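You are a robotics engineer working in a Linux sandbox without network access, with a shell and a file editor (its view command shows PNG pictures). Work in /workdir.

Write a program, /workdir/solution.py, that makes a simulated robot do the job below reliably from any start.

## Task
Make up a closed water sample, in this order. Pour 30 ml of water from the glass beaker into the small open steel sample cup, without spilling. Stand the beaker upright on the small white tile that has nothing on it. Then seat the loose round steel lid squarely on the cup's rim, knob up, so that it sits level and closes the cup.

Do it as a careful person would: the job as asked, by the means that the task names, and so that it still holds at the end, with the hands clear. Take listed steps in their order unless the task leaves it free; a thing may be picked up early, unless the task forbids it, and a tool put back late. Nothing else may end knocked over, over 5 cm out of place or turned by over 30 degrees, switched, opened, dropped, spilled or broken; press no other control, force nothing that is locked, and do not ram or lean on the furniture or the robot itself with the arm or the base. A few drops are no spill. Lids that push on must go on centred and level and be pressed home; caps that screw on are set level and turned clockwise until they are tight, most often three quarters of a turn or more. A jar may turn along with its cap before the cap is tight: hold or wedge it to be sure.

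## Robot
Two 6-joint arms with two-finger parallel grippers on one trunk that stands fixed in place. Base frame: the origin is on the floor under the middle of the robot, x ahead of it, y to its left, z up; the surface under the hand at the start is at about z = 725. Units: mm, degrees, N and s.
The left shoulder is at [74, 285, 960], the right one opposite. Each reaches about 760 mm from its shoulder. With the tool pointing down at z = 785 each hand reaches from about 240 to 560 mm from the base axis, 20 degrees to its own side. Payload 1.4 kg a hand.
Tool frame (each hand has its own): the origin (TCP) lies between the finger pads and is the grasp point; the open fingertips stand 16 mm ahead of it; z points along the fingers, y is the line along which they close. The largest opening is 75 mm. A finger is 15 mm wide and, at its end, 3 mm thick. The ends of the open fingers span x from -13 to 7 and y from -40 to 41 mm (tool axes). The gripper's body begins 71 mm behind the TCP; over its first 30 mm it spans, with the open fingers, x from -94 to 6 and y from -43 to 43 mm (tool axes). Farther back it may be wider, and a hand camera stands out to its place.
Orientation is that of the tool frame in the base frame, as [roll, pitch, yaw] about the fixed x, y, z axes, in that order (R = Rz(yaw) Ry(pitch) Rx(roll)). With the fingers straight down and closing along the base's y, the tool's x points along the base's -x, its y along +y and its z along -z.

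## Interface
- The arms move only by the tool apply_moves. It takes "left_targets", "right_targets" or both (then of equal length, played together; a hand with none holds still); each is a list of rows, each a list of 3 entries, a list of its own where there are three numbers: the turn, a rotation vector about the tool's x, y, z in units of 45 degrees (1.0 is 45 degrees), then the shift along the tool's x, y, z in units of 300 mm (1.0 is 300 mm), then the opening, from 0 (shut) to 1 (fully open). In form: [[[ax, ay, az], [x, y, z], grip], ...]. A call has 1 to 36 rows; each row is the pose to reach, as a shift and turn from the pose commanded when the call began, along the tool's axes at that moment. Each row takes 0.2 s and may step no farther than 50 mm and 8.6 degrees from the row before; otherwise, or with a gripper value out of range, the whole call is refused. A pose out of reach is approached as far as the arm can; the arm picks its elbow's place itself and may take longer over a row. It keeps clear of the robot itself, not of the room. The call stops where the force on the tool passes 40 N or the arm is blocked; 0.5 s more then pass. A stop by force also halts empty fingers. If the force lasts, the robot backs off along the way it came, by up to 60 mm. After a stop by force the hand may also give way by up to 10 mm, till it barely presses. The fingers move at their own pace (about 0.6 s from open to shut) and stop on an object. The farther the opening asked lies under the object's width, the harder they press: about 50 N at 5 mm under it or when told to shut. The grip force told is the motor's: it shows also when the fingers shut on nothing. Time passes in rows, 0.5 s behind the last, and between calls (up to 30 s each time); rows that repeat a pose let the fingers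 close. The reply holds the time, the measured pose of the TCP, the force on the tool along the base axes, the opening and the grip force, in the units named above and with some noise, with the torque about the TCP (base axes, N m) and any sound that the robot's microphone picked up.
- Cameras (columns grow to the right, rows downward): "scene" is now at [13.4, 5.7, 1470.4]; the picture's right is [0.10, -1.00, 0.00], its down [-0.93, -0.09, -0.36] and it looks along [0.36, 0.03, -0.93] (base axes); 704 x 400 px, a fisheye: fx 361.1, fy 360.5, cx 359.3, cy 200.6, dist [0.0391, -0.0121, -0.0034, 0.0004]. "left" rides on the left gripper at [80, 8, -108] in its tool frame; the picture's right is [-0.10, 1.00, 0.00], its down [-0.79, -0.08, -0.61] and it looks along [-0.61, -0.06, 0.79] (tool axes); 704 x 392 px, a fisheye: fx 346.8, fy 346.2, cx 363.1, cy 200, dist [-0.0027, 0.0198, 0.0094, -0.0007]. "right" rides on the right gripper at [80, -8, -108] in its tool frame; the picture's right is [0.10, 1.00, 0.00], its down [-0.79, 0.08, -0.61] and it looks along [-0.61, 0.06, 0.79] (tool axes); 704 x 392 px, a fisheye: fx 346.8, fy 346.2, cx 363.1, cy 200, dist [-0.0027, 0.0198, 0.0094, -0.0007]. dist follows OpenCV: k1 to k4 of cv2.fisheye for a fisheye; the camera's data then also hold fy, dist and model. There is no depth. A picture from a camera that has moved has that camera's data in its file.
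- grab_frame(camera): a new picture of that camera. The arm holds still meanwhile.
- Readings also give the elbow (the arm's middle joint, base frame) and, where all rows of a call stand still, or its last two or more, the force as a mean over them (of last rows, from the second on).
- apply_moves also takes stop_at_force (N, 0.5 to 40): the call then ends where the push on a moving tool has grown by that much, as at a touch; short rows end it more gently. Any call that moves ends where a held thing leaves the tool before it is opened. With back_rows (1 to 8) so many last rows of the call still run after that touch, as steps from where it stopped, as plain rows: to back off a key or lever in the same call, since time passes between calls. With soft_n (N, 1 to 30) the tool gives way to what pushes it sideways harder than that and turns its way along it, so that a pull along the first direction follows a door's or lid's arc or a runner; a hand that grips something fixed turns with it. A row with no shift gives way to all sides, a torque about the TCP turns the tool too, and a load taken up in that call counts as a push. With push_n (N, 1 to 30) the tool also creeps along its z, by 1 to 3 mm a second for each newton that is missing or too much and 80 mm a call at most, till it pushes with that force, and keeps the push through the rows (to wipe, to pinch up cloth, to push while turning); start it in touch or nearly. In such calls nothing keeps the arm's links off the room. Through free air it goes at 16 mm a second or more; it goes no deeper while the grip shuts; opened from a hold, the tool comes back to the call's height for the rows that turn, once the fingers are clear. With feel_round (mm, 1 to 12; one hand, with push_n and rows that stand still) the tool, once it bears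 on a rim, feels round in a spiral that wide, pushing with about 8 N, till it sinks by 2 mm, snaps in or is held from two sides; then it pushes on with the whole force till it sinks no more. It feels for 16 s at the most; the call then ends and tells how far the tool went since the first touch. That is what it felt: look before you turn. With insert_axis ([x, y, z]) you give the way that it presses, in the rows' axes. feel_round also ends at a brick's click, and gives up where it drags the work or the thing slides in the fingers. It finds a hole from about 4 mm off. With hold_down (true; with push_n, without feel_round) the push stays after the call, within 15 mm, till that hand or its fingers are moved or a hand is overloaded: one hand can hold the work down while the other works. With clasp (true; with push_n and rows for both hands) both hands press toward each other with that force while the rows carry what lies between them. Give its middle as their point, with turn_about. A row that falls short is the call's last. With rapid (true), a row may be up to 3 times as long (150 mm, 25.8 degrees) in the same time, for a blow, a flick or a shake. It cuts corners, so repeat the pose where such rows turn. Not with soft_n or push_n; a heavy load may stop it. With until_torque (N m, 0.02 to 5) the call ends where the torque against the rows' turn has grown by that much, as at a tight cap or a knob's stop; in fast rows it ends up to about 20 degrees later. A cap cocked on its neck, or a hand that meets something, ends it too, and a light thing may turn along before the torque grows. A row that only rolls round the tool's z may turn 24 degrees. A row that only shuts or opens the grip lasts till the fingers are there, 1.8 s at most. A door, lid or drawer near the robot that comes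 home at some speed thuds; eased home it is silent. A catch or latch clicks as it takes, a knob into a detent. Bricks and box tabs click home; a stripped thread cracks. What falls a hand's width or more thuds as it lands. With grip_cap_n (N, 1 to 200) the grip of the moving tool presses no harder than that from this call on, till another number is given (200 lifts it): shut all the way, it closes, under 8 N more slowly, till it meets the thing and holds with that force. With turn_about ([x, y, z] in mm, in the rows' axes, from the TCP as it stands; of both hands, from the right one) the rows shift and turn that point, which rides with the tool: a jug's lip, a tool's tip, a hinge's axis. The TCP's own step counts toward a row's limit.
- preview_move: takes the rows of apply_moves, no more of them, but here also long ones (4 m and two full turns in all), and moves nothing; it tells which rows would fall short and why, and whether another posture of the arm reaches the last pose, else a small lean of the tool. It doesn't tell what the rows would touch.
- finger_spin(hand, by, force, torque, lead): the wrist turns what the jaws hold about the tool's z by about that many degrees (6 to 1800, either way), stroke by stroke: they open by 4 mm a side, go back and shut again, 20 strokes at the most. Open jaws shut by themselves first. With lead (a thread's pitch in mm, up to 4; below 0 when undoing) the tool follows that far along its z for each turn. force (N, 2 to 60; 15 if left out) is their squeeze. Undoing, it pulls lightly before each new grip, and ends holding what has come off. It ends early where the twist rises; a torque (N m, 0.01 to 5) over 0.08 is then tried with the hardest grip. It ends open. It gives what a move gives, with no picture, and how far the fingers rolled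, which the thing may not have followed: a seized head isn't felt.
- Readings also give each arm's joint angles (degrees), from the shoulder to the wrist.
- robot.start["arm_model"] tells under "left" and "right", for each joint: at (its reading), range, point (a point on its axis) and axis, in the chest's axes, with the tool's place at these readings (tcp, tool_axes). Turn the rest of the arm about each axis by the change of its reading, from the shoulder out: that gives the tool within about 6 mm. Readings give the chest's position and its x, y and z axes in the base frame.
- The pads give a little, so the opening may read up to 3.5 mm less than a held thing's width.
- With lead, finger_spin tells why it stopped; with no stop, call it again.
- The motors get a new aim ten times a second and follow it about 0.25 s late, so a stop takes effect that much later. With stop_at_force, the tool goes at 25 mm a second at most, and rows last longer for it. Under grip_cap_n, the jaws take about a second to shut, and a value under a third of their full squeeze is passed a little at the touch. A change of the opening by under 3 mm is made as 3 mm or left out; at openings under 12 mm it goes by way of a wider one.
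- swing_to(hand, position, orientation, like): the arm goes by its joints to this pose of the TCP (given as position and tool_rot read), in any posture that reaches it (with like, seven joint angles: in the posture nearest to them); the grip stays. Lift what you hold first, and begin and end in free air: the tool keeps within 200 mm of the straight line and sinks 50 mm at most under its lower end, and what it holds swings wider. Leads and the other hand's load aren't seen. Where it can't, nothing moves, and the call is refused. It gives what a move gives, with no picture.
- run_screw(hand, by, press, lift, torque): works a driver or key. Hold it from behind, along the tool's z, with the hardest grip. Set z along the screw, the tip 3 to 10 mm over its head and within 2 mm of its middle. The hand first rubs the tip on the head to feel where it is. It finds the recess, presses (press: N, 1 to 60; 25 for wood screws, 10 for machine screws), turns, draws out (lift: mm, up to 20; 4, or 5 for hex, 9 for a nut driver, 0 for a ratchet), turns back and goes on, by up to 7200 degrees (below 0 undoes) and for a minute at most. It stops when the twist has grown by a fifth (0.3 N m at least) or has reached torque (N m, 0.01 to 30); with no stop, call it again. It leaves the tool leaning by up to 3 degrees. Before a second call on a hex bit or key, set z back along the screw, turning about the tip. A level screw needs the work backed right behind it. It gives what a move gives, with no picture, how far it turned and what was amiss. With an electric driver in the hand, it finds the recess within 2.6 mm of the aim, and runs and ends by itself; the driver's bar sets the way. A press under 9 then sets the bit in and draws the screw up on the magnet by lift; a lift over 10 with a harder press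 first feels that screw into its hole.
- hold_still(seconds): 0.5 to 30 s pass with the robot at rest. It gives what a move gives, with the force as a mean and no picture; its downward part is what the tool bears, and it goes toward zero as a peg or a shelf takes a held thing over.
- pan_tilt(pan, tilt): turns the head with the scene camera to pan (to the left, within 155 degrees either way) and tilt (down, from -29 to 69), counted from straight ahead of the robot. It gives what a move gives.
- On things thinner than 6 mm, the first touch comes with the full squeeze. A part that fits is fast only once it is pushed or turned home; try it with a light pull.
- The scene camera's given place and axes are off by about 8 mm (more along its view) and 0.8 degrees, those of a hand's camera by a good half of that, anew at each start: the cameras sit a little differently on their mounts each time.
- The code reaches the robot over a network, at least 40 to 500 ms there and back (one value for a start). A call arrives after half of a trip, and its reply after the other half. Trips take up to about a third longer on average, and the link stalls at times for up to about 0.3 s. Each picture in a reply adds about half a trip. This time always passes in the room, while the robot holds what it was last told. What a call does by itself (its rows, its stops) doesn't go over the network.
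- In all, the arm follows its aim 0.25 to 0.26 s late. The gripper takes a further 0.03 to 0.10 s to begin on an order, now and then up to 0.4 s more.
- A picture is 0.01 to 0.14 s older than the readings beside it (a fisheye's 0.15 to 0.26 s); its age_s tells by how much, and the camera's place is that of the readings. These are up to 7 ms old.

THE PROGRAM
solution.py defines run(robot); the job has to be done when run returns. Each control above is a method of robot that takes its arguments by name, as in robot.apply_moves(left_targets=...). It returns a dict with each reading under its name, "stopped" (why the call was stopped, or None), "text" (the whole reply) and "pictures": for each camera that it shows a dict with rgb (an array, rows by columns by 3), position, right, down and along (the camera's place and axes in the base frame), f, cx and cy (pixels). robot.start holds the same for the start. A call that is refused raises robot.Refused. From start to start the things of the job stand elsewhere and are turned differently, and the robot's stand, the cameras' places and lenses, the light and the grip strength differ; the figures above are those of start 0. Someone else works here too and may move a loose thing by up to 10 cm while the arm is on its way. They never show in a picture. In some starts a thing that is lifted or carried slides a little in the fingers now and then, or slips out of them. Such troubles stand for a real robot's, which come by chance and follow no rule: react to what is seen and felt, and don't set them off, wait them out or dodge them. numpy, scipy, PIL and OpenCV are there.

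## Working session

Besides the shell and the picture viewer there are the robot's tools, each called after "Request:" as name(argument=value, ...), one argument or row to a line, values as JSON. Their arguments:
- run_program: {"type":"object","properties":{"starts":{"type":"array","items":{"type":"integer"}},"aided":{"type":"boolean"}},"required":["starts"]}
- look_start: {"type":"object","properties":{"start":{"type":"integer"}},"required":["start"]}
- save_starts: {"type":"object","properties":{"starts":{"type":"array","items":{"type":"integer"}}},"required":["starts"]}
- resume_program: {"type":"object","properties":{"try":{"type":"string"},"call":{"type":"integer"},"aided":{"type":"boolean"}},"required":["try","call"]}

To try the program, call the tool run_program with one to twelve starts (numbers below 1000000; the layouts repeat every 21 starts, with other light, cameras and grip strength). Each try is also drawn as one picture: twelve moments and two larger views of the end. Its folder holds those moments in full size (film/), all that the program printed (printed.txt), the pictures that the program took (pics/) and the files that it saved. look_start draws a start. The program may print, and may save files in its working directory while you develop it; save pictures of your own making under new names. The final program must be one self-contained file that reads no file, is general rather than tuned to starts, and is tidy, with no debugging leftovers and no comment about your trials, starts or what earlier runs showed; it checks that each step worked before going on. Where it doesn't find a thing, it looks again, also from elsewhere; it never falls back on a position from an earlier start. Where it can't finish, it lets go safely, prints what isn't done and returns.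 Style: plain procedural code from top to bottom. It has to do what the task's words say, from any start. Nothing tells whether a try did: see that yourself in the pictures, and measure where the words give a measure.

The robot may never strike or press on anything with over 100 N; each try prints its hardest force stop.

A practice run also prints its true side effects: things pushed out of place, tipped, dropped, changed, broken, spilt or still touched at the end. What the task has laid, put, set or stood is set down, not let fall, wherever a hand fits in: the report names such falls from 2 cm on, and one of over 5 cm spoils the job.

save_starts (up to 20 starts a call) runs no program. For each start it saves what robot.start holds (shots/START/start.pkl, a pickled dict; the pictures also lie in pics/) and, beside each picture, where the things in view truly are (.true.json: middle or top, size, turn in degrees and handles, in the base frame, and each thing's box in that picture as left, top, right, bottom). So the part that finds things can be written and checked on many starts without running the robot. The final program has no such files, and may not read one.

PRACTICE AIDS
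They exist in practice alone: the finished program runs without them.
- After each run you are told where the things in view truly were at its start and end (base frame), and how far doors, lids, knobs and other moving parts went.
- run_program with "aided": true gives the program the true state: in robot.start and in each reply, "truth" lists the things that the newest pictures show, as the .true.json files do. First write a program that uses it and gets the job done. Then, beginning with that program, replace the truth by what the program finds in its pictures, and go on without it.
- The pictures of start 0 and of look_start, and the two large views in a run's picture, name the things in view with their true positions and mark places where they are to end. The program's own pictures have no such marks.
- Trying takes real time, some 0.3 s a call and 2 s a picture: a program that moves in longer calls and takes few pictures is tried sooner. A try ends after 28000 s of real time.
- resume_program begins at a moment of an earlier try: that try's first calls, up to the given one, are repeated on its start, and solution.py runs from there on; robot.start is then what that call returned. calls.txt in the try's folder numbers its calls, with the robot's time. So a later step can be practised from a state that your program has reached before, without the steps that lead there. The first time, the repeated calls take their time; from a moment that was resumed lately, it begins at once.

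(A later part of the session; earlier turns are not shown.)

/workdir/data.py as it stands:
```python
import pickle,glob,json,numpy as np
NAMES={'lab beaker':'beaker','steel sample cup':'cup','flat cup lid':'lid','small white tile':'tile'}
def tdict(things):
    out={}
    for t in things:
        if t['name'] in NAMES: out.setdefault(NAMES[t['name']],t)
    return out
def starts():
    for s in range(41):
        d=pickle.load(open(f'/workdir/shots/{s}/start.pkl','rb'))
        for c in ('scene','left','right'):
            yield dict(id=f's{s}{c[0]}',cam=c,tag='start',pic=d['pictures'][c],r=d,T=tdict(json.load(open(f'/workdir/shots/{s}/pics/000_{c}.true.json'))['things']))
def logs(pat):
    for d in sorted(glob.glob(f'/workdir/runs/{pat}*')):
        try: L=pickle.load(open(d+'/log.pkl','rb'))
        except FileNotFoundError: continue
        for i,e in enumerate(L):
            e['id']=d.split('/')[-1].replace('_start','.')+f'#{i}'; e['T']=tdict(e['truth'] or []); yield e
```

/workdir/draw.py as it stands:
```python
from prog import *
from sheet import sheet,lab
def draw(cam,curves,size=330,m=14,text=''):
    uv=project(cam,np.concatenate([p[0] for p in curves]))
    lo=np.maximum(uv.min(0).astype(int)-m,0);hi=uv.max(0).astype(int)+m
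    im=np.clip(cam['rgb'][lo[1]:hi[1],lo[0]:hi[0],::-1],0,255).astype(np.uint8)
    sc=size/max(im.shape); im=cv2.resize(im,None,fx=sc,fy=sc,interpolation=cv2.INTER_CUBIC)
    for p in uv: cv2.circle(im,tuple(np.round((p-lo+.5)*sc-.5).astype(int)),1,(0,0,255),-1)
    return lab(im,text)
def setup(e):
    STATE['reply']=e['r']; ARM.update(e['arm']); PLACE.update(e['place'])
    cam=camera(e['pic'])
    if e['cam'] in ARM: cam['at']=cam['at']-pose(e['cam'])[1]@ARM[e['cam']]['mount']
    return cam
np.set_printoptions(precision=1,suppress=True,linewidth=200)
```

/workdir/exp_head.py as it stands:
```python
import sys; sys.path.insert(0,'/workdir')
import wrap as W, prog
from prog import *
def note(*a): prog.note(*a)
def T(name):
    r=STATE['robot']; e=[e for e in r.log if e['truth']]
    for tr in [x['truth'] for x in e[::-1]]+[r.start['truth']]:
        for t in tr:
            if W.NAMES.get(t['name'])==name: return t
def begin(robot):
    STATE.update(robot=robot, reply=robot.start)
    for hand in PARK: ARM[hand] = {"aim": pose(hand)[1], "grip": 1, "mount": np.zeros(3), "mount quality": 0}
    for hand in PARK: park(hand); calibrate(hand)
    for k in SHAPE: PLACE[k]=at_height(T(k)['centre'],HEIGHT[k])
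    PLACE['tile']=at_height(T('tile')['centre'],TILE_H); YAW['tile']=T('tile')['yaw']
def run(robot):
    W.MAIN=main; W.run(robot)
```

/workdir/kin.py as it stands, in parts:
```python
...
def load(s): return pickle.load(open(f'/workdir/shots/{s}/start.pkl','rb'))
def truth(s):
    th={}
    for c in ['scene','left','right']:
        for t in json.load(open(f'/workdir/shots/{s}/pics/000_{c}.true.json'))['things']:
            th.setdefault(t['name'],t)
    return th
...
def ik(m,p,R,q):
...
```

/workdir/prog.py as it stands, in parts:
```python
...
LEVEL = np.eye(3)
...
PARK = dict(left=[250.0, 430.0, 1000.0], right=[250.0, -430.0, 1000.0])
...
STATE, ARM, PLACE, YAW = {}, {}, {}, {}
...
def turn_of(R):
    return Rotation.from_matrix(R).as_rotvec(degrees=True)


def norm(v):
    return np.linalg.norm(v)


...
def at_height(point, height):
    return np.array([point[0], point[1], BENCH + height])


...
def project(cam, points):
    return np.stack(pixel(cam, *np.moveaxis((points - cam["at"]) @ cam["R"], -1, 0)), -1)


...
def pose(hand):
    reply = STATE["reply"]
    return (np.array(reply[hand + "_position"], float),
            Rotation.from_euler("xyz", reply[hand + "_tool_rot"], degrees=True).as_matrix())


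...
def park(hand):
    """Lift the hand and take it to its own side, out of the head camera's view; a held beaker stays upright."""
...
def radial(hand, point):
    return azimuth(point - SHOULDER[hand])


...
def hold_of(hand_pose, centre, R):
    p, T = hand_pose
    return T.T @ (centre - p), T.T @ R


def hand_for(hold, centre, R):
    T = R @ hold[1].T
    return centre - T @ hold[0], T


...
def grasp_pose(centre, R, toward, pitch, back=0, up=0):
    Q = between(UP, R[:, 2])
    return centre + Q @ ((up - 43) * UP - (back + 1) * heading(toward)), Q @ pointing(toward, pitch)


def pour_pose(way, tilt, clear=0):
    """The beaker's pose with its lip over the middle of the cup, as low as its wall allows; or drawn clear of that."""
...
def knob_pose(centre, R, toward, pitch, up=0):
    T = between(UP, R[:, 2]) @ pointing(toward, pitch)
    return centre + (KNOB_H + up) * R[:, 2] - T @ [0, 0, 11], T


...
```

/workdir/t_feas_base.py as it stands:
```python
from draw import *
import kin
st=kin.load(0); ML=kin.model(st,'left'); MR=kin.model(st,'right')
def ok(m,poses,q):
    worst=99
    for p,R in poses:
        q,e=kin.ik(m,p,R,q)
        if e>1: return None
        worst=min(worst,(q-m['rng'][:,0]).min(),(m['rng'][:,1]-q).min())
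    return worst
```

```bash
cd /workdir; cat > t_feas4.py <<'EOF'
from t_feas_base import *
def run(m,poses,q):
    Q=[]
    for p,R in poses:
        q,e=kin.ik(m,p,R,q)
        if e>1: return None
        Q.append(q)
    Q=np.array(Q); mar=np.minimum(Q-m['rng'][:,0],m['rng'][:,1]-Q)
    return Q[:,2].min(),Q[:,2].max(),mar[:,[0,1,3,4,5]].min()
for pitch,side in ((35,-50),(35,-58),(32,-58)):
  offs=(-65,-75,-85,-95,-105)
  print('pitch',pitch,'side',side,'  off:',*['%10d'%t for t in offs])
  for s in (9,2,8,3,15,16,11):
    th=kin.truth(s); PLACE['cup']=at_height(th['steel sample cup']['centre'],CUP_H)
    c=np.array([0,0,0.]); hold=hold_of(grasp_pose(c,LEVEL,-side,pitch),c,LEVEL)
    o='%2d %4.0f %4.0f %4.0f   '%(s,*PLACE['cup'][:2],radial('left',PLACE['cup']))
    for off in offs:
        toward=radial('left',PLACE['cup'])+off
        r=run(ML,[hand_for(hold,*pour_pose((0,toward),*st)) for st in ((0,25),(20,25),(40,25),(55,0),(65,0),(76,0))],[40,30,100,0,70,-30])
        o+=' %3.0f-%3.0f/%2.0f'%r if r else '      -    '
    print(o)
# deck edge
import pickle
L=pickle.load(open('runs/019_start15/log.pkl','rb'))
for i,col in ((2,350),(49,352),(53,350)):
    cam=setup(L[i]); b=cam['blue'][:,col]
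    rows=np.where(np.abs(np.diff(b))>0.15)[0]; print(i,rows,cam['at'])
    for z in (800,820,840,860,880):
        xs=np.arange(100,260,1.); y=cam['at'][1] if i==49 else 0
        uv=project(cam,np.c_[xs,np.full(len(xs),y),np.full(len(xs),z)])
        r=299 if i!=49 else 222
        print('  z',z,'x',xs[np.abs(uv[:,1]-r).argmin()],end='')
    print()
EOF
python3 t_feas4.py; cat t_clear2.py
```

```text
pitch 35 side -50   off:        -65        -75        -85        -95       -105
 9  484 -182  -49         -          -      43- 49/44      -          -    
 2  416 -163  -52     51- 97/43  66- 88/48  75- 79/49  58- 83/40      -    
 8  398 -140  -52     67-106/43  79- 97/48  86- 90/49  72- 94/41  50- 98/32
 3  332  -82  -55     99-128/42 108-121/47 112-117/46 101-120/40  86-123/32
15  241  -90  -65    111-137/42 119-130/46 121-128/45 111-130/39  98-133/33
16  292  107  -40    141-162/40 149-157/43 146-159/39 136-160/35 125-164/33
11  370   67  -37    122-146/41 129-139/45 131-138/43 120-140/38 108-144/33
pitch 35 side -58   off:        -65        -75        -85        -95       -105
 9  484 -182  -49         -      38- 70/40  55- 58/47  30- 64/42      -    
 2  416 -163  -52     59- 99/38  73- 92/44  82- 85/51  69- 89/42  49- 93/34
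 8  398 -140  -52     73-108/37  85-101/43  92- 95/51  81- 99/42  65-102/34
 3  332  -82  -55    103-131/36 112-125/42 117-121/50 108-124/43  96-127/35
15  241  -90  -65    114-140/36 123-134/41 126-131/49 117-134/44 106-137/35
16  292  107  -40    143-165/33 152-161/38 151-162/44 143-164/33 133-167/23
11  370   67  -37    125-149/35 133-143/40 136-142/48 127-144/43 116-147/36
pitch 32 side -58   off:        -65        -75        -85        -95       -105
 9  484 -182  -49         -      47- 74/44  60- 63/49  40- 67/41      -    
 2  416 -163  -52     66-102/40  78- 95/47  85- 88/50  73- 91/41  54- 94/33
 8  398 -140  -52     79-111/40  89-105/46  95- 98/50  84-101/41  68-104/34
 3  332  -82  -55    107-133/38 115-127/45 120-123/51 110-126/42  98-128/34
15  241  -90  -65    118-142/38 126-137/44 129-134/49 120-136/42 108-138/34
16  292  107  -40    147-167/35 155-164/40 153-164/41 144-166/30 134-168/21
11  370   67  -37    128-152/37 136-146/43 138-144/47 129-146/40 118-149/34
2 [ 58  59  60 124 125 160 161 210 211 212] [  23.1   -0.1 1477.9]
  z 800 x 172.0  z 820 x 167.0  z 840 x 163.0  z 860 x 158.0  z 880 x 154.0
49 [224 225 226] [ 111.1 -218.7  901.3]
  z 800 x 228.0  z 820 x 205.0  z 840 x 182.0  z 860 x 159.0  z 880 x 136.0
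53 [ 59  60  61 124 125 160 161 162 211 212 213] [  23.4   -0.1 1478.1]
  z 800 x 174.0  z 820 x 169.0  z 840 x 165.0  z 860 x 161.0  z 880 x 156.0
from t_clear import *
def line_(A,B,n=7):
    return [(A[0]+(B[0]-A[0])*t,A[1]@turn(turn_of(A[1].T@B[1])*t)) for t in np.linspace(0,1,n)]
for s in range(21):
    th=kin.truth(s); PLACE['cup']=at_height(th['steel sample cup']['centre'],CUP_H); rad=radial('left',PLACE['cup'])
    PLACE['tile']=at_height(th['small white tile']['centre'],TILE_H); bk=at_height(th['lab beaker']['centre'],BEAKER_H)
    pitch=56 if s==5 else 35
    for side,tw in [(sd,b) for sd in(-35,-45,-55,-63) for b in(-118,-128,-108,-138)]:
        c=np.array([400,0,819.]); R=turn((side)*UP); hold=hold_of(grasp_pose(c,R,0,pitch,back=5),c,R); way=(0,tw)
        w=ok(ML,[hand_for(hold,*pp(way,t,10)) for t in (0,30,55,80)],[-rad,30,100,0,90,0])
        if w is not None: break
    line=f'{s:2d} side {side} s={way[1]:.0f} m{w:.0f}'
    Ls=lambda c,B:spheres(ML,*hand_for(hold,c,B),[-rad,30,100,0,90,0],36)[0]+beak(c,B)
    Rs=lambda P:spheres(MR,*P,[0,30,100,0,90,0],2)
    W=wpose(PLACE['cup'],way[1]+50,220,55,67); A,e=Rs(W)
    lift=(bk+75*UP,turn((radial('left',bk)-10+side)*UP))
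    line+=f' | e{e:3.0f} in %3.0f %3.0f |'%(min(dist(Rs(P)[0],Ls(*lift)) for P in line_((np.array(PARK['right']),pointing(0,90)),W)),min(dist(A,Ls(*P)) for P in line_(lift,pp(way,0,30))))
    line+=' '.join('%3.0f'%dist(A,Ls(*pp(way,t,x))) for t,x in((0,30),(20,30),(40,30),(60,0),(78,0)))
    if s==0: cam=dict(C0,at=W[0]+W[1]@LENS['right'],R=W[1]@CR); print(project(cam,PLACE['cup']),project(cam,pp(way,40,30)[0]),project(cam,pp(way,70,0)[0]))
    spot=PLACE['tile']; tw=radial('left',spot); spot=spot-(20 if norm((spot-SHOULDER['left'])[:2])<670 else 45)*heading(tw)
    for off in (190,205):
        W2=wpose(spot+30*UP,radial('right',spot)+off,320,55,67); A2,e2=Rs(W2); top=pp(way,0,30)
        line+=f' | e{e2:3.0f} go %3.0f %3.0f end %3.0f'%(min(dist(Rs(P)[0],Ls(*top)) for P in line_(W,W2)),min(dist(A2,Ls(*P)) for P in line_(top,stand_pose(hold,spot,tw,50))),dist(A2,Ls(*stand_pose(hold,spot,tw,0))))
    print(line)
```

```bash
cd /workdir; cp exp_head.py solution.py; cat >> solution.py <<'EOF'
def why(hand,poses):
    t=STATE['robot'].preview_move(**rows(hand,poses))['text']
    if 'every row is in reach' in t: return '.'
    return 'B' if 'body' in t else 'J' if 'joint' in t.split('\n')[0] or 'at its end' in t else 'S' if 'stretched' in t else '?'
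def main(robot):
    STATE.update(robot=robot, reply=robot.start)
    for hand in PARK: ARM[hand] = {"aim": pose(hand)[1], "grip": 1, "hold":None}
    for hand in ('right','left'): park(hand)
    az=range(-120,121,20)
    print(robot.preview_move(**rows('right',[knob_pose(np.array([206,-237,728.]),LEVEL,0,90,u) for u in (120,0)]))['text'][:500])
    for name,c in (('lid',[206,-237,728.5]),('lid',[250,-250,728.5]),('cup',[241,-90,766.])):
        c=np.array(c); print(name,c,'radial %.0f'%radial('right',c),'az',list(az))
        for pitch in (65,78,90,102,115):
            print('  %3d '%pitch,' '.join(why('right',[knob_pose(c,LEVEL,a,pitch,u) for u in (130,60,0)]) for a in az))
    for c in ([280,260,820.],[350,200,820.],[520,60,820.]):
        c=np.array(c); r=radial('left',c); print('beaker',c,'radial %.0f'%r,'rel az',list(az))
        for pitch in (35,60,75,90):
            print('  %3d '%pitch,' '.join(why('left',[grasp_pose(c,LEVEL,r+a,pitch,b,u) for b,u in ((55,80),(55,0),(0,0))]) for a in az))
EOF
```

```text
(no output)
```

Request:
run_program(
  starts=[15],
  aided=true,
)

```text
start 15: the program ran to its end; ended at 44 s after 354 calls; force stops 0; side effects: none; picture: runs/020_start15/film.png
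truly, at the start (base frame, mm): lab beaker middle [343.0, 171.0, 772.0], turned 158.0 degrees; steel sample cup middle [241.0, -90.0, 746.0], turned 66.0 degrees; small white tile middle [463.0, -61.0, 728.0], turned -90.0 degrees; flat cup lid middle [206.0, -237.0, 737.0], turned 76.0 degrees; sixth sample cup rim top [241.0, -90.0, 766.0], turned -49.0 degrees; watch glass middle [490.0, -310.0, 730.0], turned -90.0 degrees; test tube middle [465.0, -462.0, 804.0], turned 161.0 degrees; test tube middle [466.0, -493.0, 804.0], turned 161.0 degrees; test tube middle [500.0, -491.0, 804.0], turned 147.0 degrees; test tube middle [468.0, -523.0, 804.0], turned 161.0 degrees
truly, at the end (base frame, mm): lab beaker middle [343.0, 171.0, 772.0], turned 158.0 degrees; steel sample cup middle [241.0, -90.0, 746.0], turned 66.0 degrees; small white tile middle [463.0, -61.0, 728.0], turned -90.0 degrees; flat cup lid middle [206.0, -237.0, 737.0], turned 76.0 degrees; sixth sample cup rim top [241.0, -90.0, 766.0], turned -49.0 degrees; test tube middle [465.0, -462.0, 804.0], turned 161.0 degrees; test tube middle [466.0, -493.0, 804.0], turned 161.0 degrees; test tube middle [468.0, -523.0, 804.0], turned 161.0 degrees; test tube middle [500.0, -491.0, 804.0], turned 147.0 degrees; test tube middle [475.0, -583.0, 804.0], turned 110.0 degrees; test tube middle [506.0, -551.0, 804.0], turned 111.0 degrees; test tube rack middle [490.0, -540.0, 762.0], turned -87.0 degrees; test tube middle [507.0, -611.0, 804.0], turned 147.0 degrees; watch glass middle [490.0, -310.0, 730.0], turned -90.0 degrees; napkin pack middle [569.0, 373.0, 776.0], turned -81.0 degrees
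right hand would fall short: row 2 (row 2: the arm would meet the robot's body; short by 84.0 mm and 0.0 degrees; no clear posture reaches the last pose from here; it does with the tool turned by [-11.0, 11.0, 0.0] degrees about the base axes)
lid [ 206.  -237.   728.5] radial 23 az [-120, -100, -80, -60, -40, -20, 0, 20, 40, 60, 80, 100, 120]
   65  J J B B B B B B B B B B B
   78  J J B B B B B B B B B B B
   90  B B B B . . B B . B B B B
  102  B B B B . . . . . B B B B
  115  B B B . . . . . . . B B B
lid [ 250.  -250.   728.5] radial 15 az [-120, -100, -80, -60, -40, -20, 0, 20, 40, 60, 80, 100, 120]
   65  J J . B B B B B B . . . .
   78  J . . . B B B B B . . . B
   90  J . . . . . . . . . . . B
  102  B . . . . . . . . . . . B
  115  B . . . . . . . . . . . B
cup [241. -90. 766.] radial 49 az [-120, -100, -80, -60, -40, -20, 0, 20, 40, 60, 80, 100, 120]
   65  J J J B B B B B B . . . .
   78  J J J . . . . . . . . . B
   90  J J J . . . . . . . . . B
  102  J J . . . . . . . . . . B
  115  J J . . . . . . J J . B B
beaker [280. 260. 820.] radial -10 rel az [-120, -100, -80, -60, -40, -20, 0, 20, 40, 60, 80, 100, 120]
   35  J J J . B B B B B B J J J
   60  J J . . B B B B B B . J J
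   75  J . . . . B B B B . . . J
   90  J . . . . . B . . . . . J
beaker [350. 200. 820.] radial -19 rel az [-120, -100, -80, -60, -40, -20, 0, 20, 40, 60, 80, 100, 120]
   35  J J J . . . B B B . J J J
   60  J J . . . . B B B . . J J
   75  J . . . . . . . . . . . J
   90  J . . . . . . . . . . . J
beaker [520.  60. 820.] radial -28 rel az [-120, -100, -80, -60, -40, -20, 0, 20, 40, 60, 80, 100, 120]
   35  J J J . . . . . . . J J J
   60  J J . . . . . . . . . J J
   75  J J . . . . . . . . . J J
   90  J J . ? ? ? ? ? ? ? . . J
real 132 s
```

```bash
cd /workdir; cat > t_stat.py <<'EOF'
from draw import *
from data import *
import sys,re
for pat in ('018','019_start15'):
    a={'left':[],'right':[]}
    for e in logs(pat):
        STATE['reply']=e['r']
        for h in a: a[h].append(norm(turn_of(e['arm'][h]['aim']@pose(h)[1].T)))
    for h in a: print(pat,h,np.percentile(a[h],[10,50,90,100]))
EOF
python3 t_stat.py; grep -h "^find" runs/01[4-9]*/notes.txt | awk '{print $2, $NF}' | sort | awk '{a[$1]=a[$1]" "$2} END{for(k in a) print k, a[k]}'; grep -h "follow" runs/01[4-9]*/notes.txt | awk '{print $2, $NF}' | sort | awk '{n[$1]++; if(n[$1]<=14) a[$1]=a[$1]" "$2} END{for(k in a) print k, n[k], a[k]}'; cat t_clear.py | head -40
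```

```text
018 left [0.3 1.6 2.1 4.1]
018 right [0.1 0.6 0.7 5.9]
019_start15 left [0.4 0.5 2.2 3.5]
019_start15 right [0.2 0.4 0.8 1.9]
lid  0.18 0.23 0.24 0.31 0.32 0.36 0.43 0.44 0.45 0.46 0.81 0.82 0.83 0.83 0.83 0.83 0.84 0.84 0.86 0.86
beaker  0.51 0.56 0.61 0.64 0.66 0.69
cup  0.22 0.23 0.46 0.60 0.74 0.74 0.77 0.78 0.80 0.83 0.83 0.84 0.86 0.86 0.89 0.92
tile  0.61 0.73 0.78 0.92
lid 31  0.14 0.20 0.65 0.66 0.68 0.69 0.69 0.70 0.71 0.72 0.72 0.72 0.72 0.73
beaker 54  0.32 0.35 0.36 0.37 0.37 0.37 0.37 0.38 0.38 0.38 0.38 0.39 0.39 0.39
cup 124  0.17 0.22 0.30 0.30 0.35 0.36 0.43 0.52 0.54 0.58 0.59 0.59 0.59 0.60
tile 20  0.42 0.45 0.46 0.48 0.52 0.55 0.58 0.59 0.60 0.63 0.71 0.71 0.72 0.76
from t_feas_base import *
from data import *
E0=[e for e in logs('014')][11]; C0=setup(E0); p0,R0=pose('right'); CR=R0.T@C0['R']
def spheres(m,p,R,q,w):
    S=[((0,s*w,12),8) for s in(1,-1)]+[((-15,s*(w+3),-12),15) for s in(1,-1)]+[((x,s*(w+8),-45),20) for s in(1,-1) for x in(-40,-5)]
    S+=[((x,y,-88),22) for x in(-75,-45,-12) for y in(-40,0,40)]+[((80,0,-115),25),((45,0,-125),15)]
    out=[(p+R@np.array(c,float),r) for c,r in S]
    q,e=kin.ik(m,p,R,q); P=kin.fk(m,q)[2]
    b=p+R@[-45,0,-110]
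    out+=[(b+(P[4]-b)*t,40) for t in(0.3,.6,1)]+[(P[4]+(P[2]-P[4])*t,48) for t in np.linspace(0,1,8)]
    return out,e
def dist(A,B): return min(norm(a-b)-r-s for a,r in A for b,s in B)
def beak(c,R): return [(c-h*R[:,2],38) for h in(8,35,60,85)]
def wpose(point,side,d,by,pitch):
    R=pointing(side+180-by,pitch); return point+d*(0.74*heading(side)+0.67*UP)-R@LENS['right'],R
def pp(way,t,extra):
    c,R=pour_pose(way,t); return c+extra*.75*(UP-heading(way[1])),R
if __name__=='__main__':
  for s in (0,1,2,3,5,9,11,12,15,16,17,20):
    th=kin.truth(s); PLACE['cup']=at_height(th['steel sample cup']['centre'],CUP_H); rad=radial('left',PLACE['cup'])
    pitch=56 if s==5 else 35
    for side,by in [(sd,b) for sd in(-35,-45,-55,-63) for b in(-20,-32,-8,-44)]:
        c=np.array([400,0,819.]); R=turn((side)*UP); hold=hold_of(grasp_pose(c,R,0,pitch,back=5),c,R); way=(0,rad+by+side)
        w=ok(ML,[hand_for(hold,*pp(way,t,10)) for t in (0,30,55,80)],[-rad,30,100,0,90,0])
        if w is not None: break
    line=f'{s:2d} side {side} by {by} s={way[1]:.0f}'
    for d,off,wby,wp in((220,50,45,65),(220,50,55,62),(220,50,60,58)):
        p,R=wpose(PLACE['cup'],way[1]+off,d,wby,wp); A,e=spheres(MR,p,R,[0,30,100,0,90,0],2)
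        ds=[]
        for t,x in((0,30),(40,30),(60,0),(78,0)):
            c,B=pp(way,t,x); ds.append(dist(A,spheres(ML,*hand_for(hold,c,B),[-rad,30,100,0,90,0],36)[0]+beak(c,B)))
        cam=dict(C0,at=p+R@LENS['right'],R=R@CR)
        line+=f' | e{e:3.0f} '+' '.join('%3.0f'%x for x in ds)
        if s==0: print(project(cam,PLACE['cup']),project(cam,pp(way,40,30)[0]),project(cam,pp(way,70,0)[0]))
    print(line)
```

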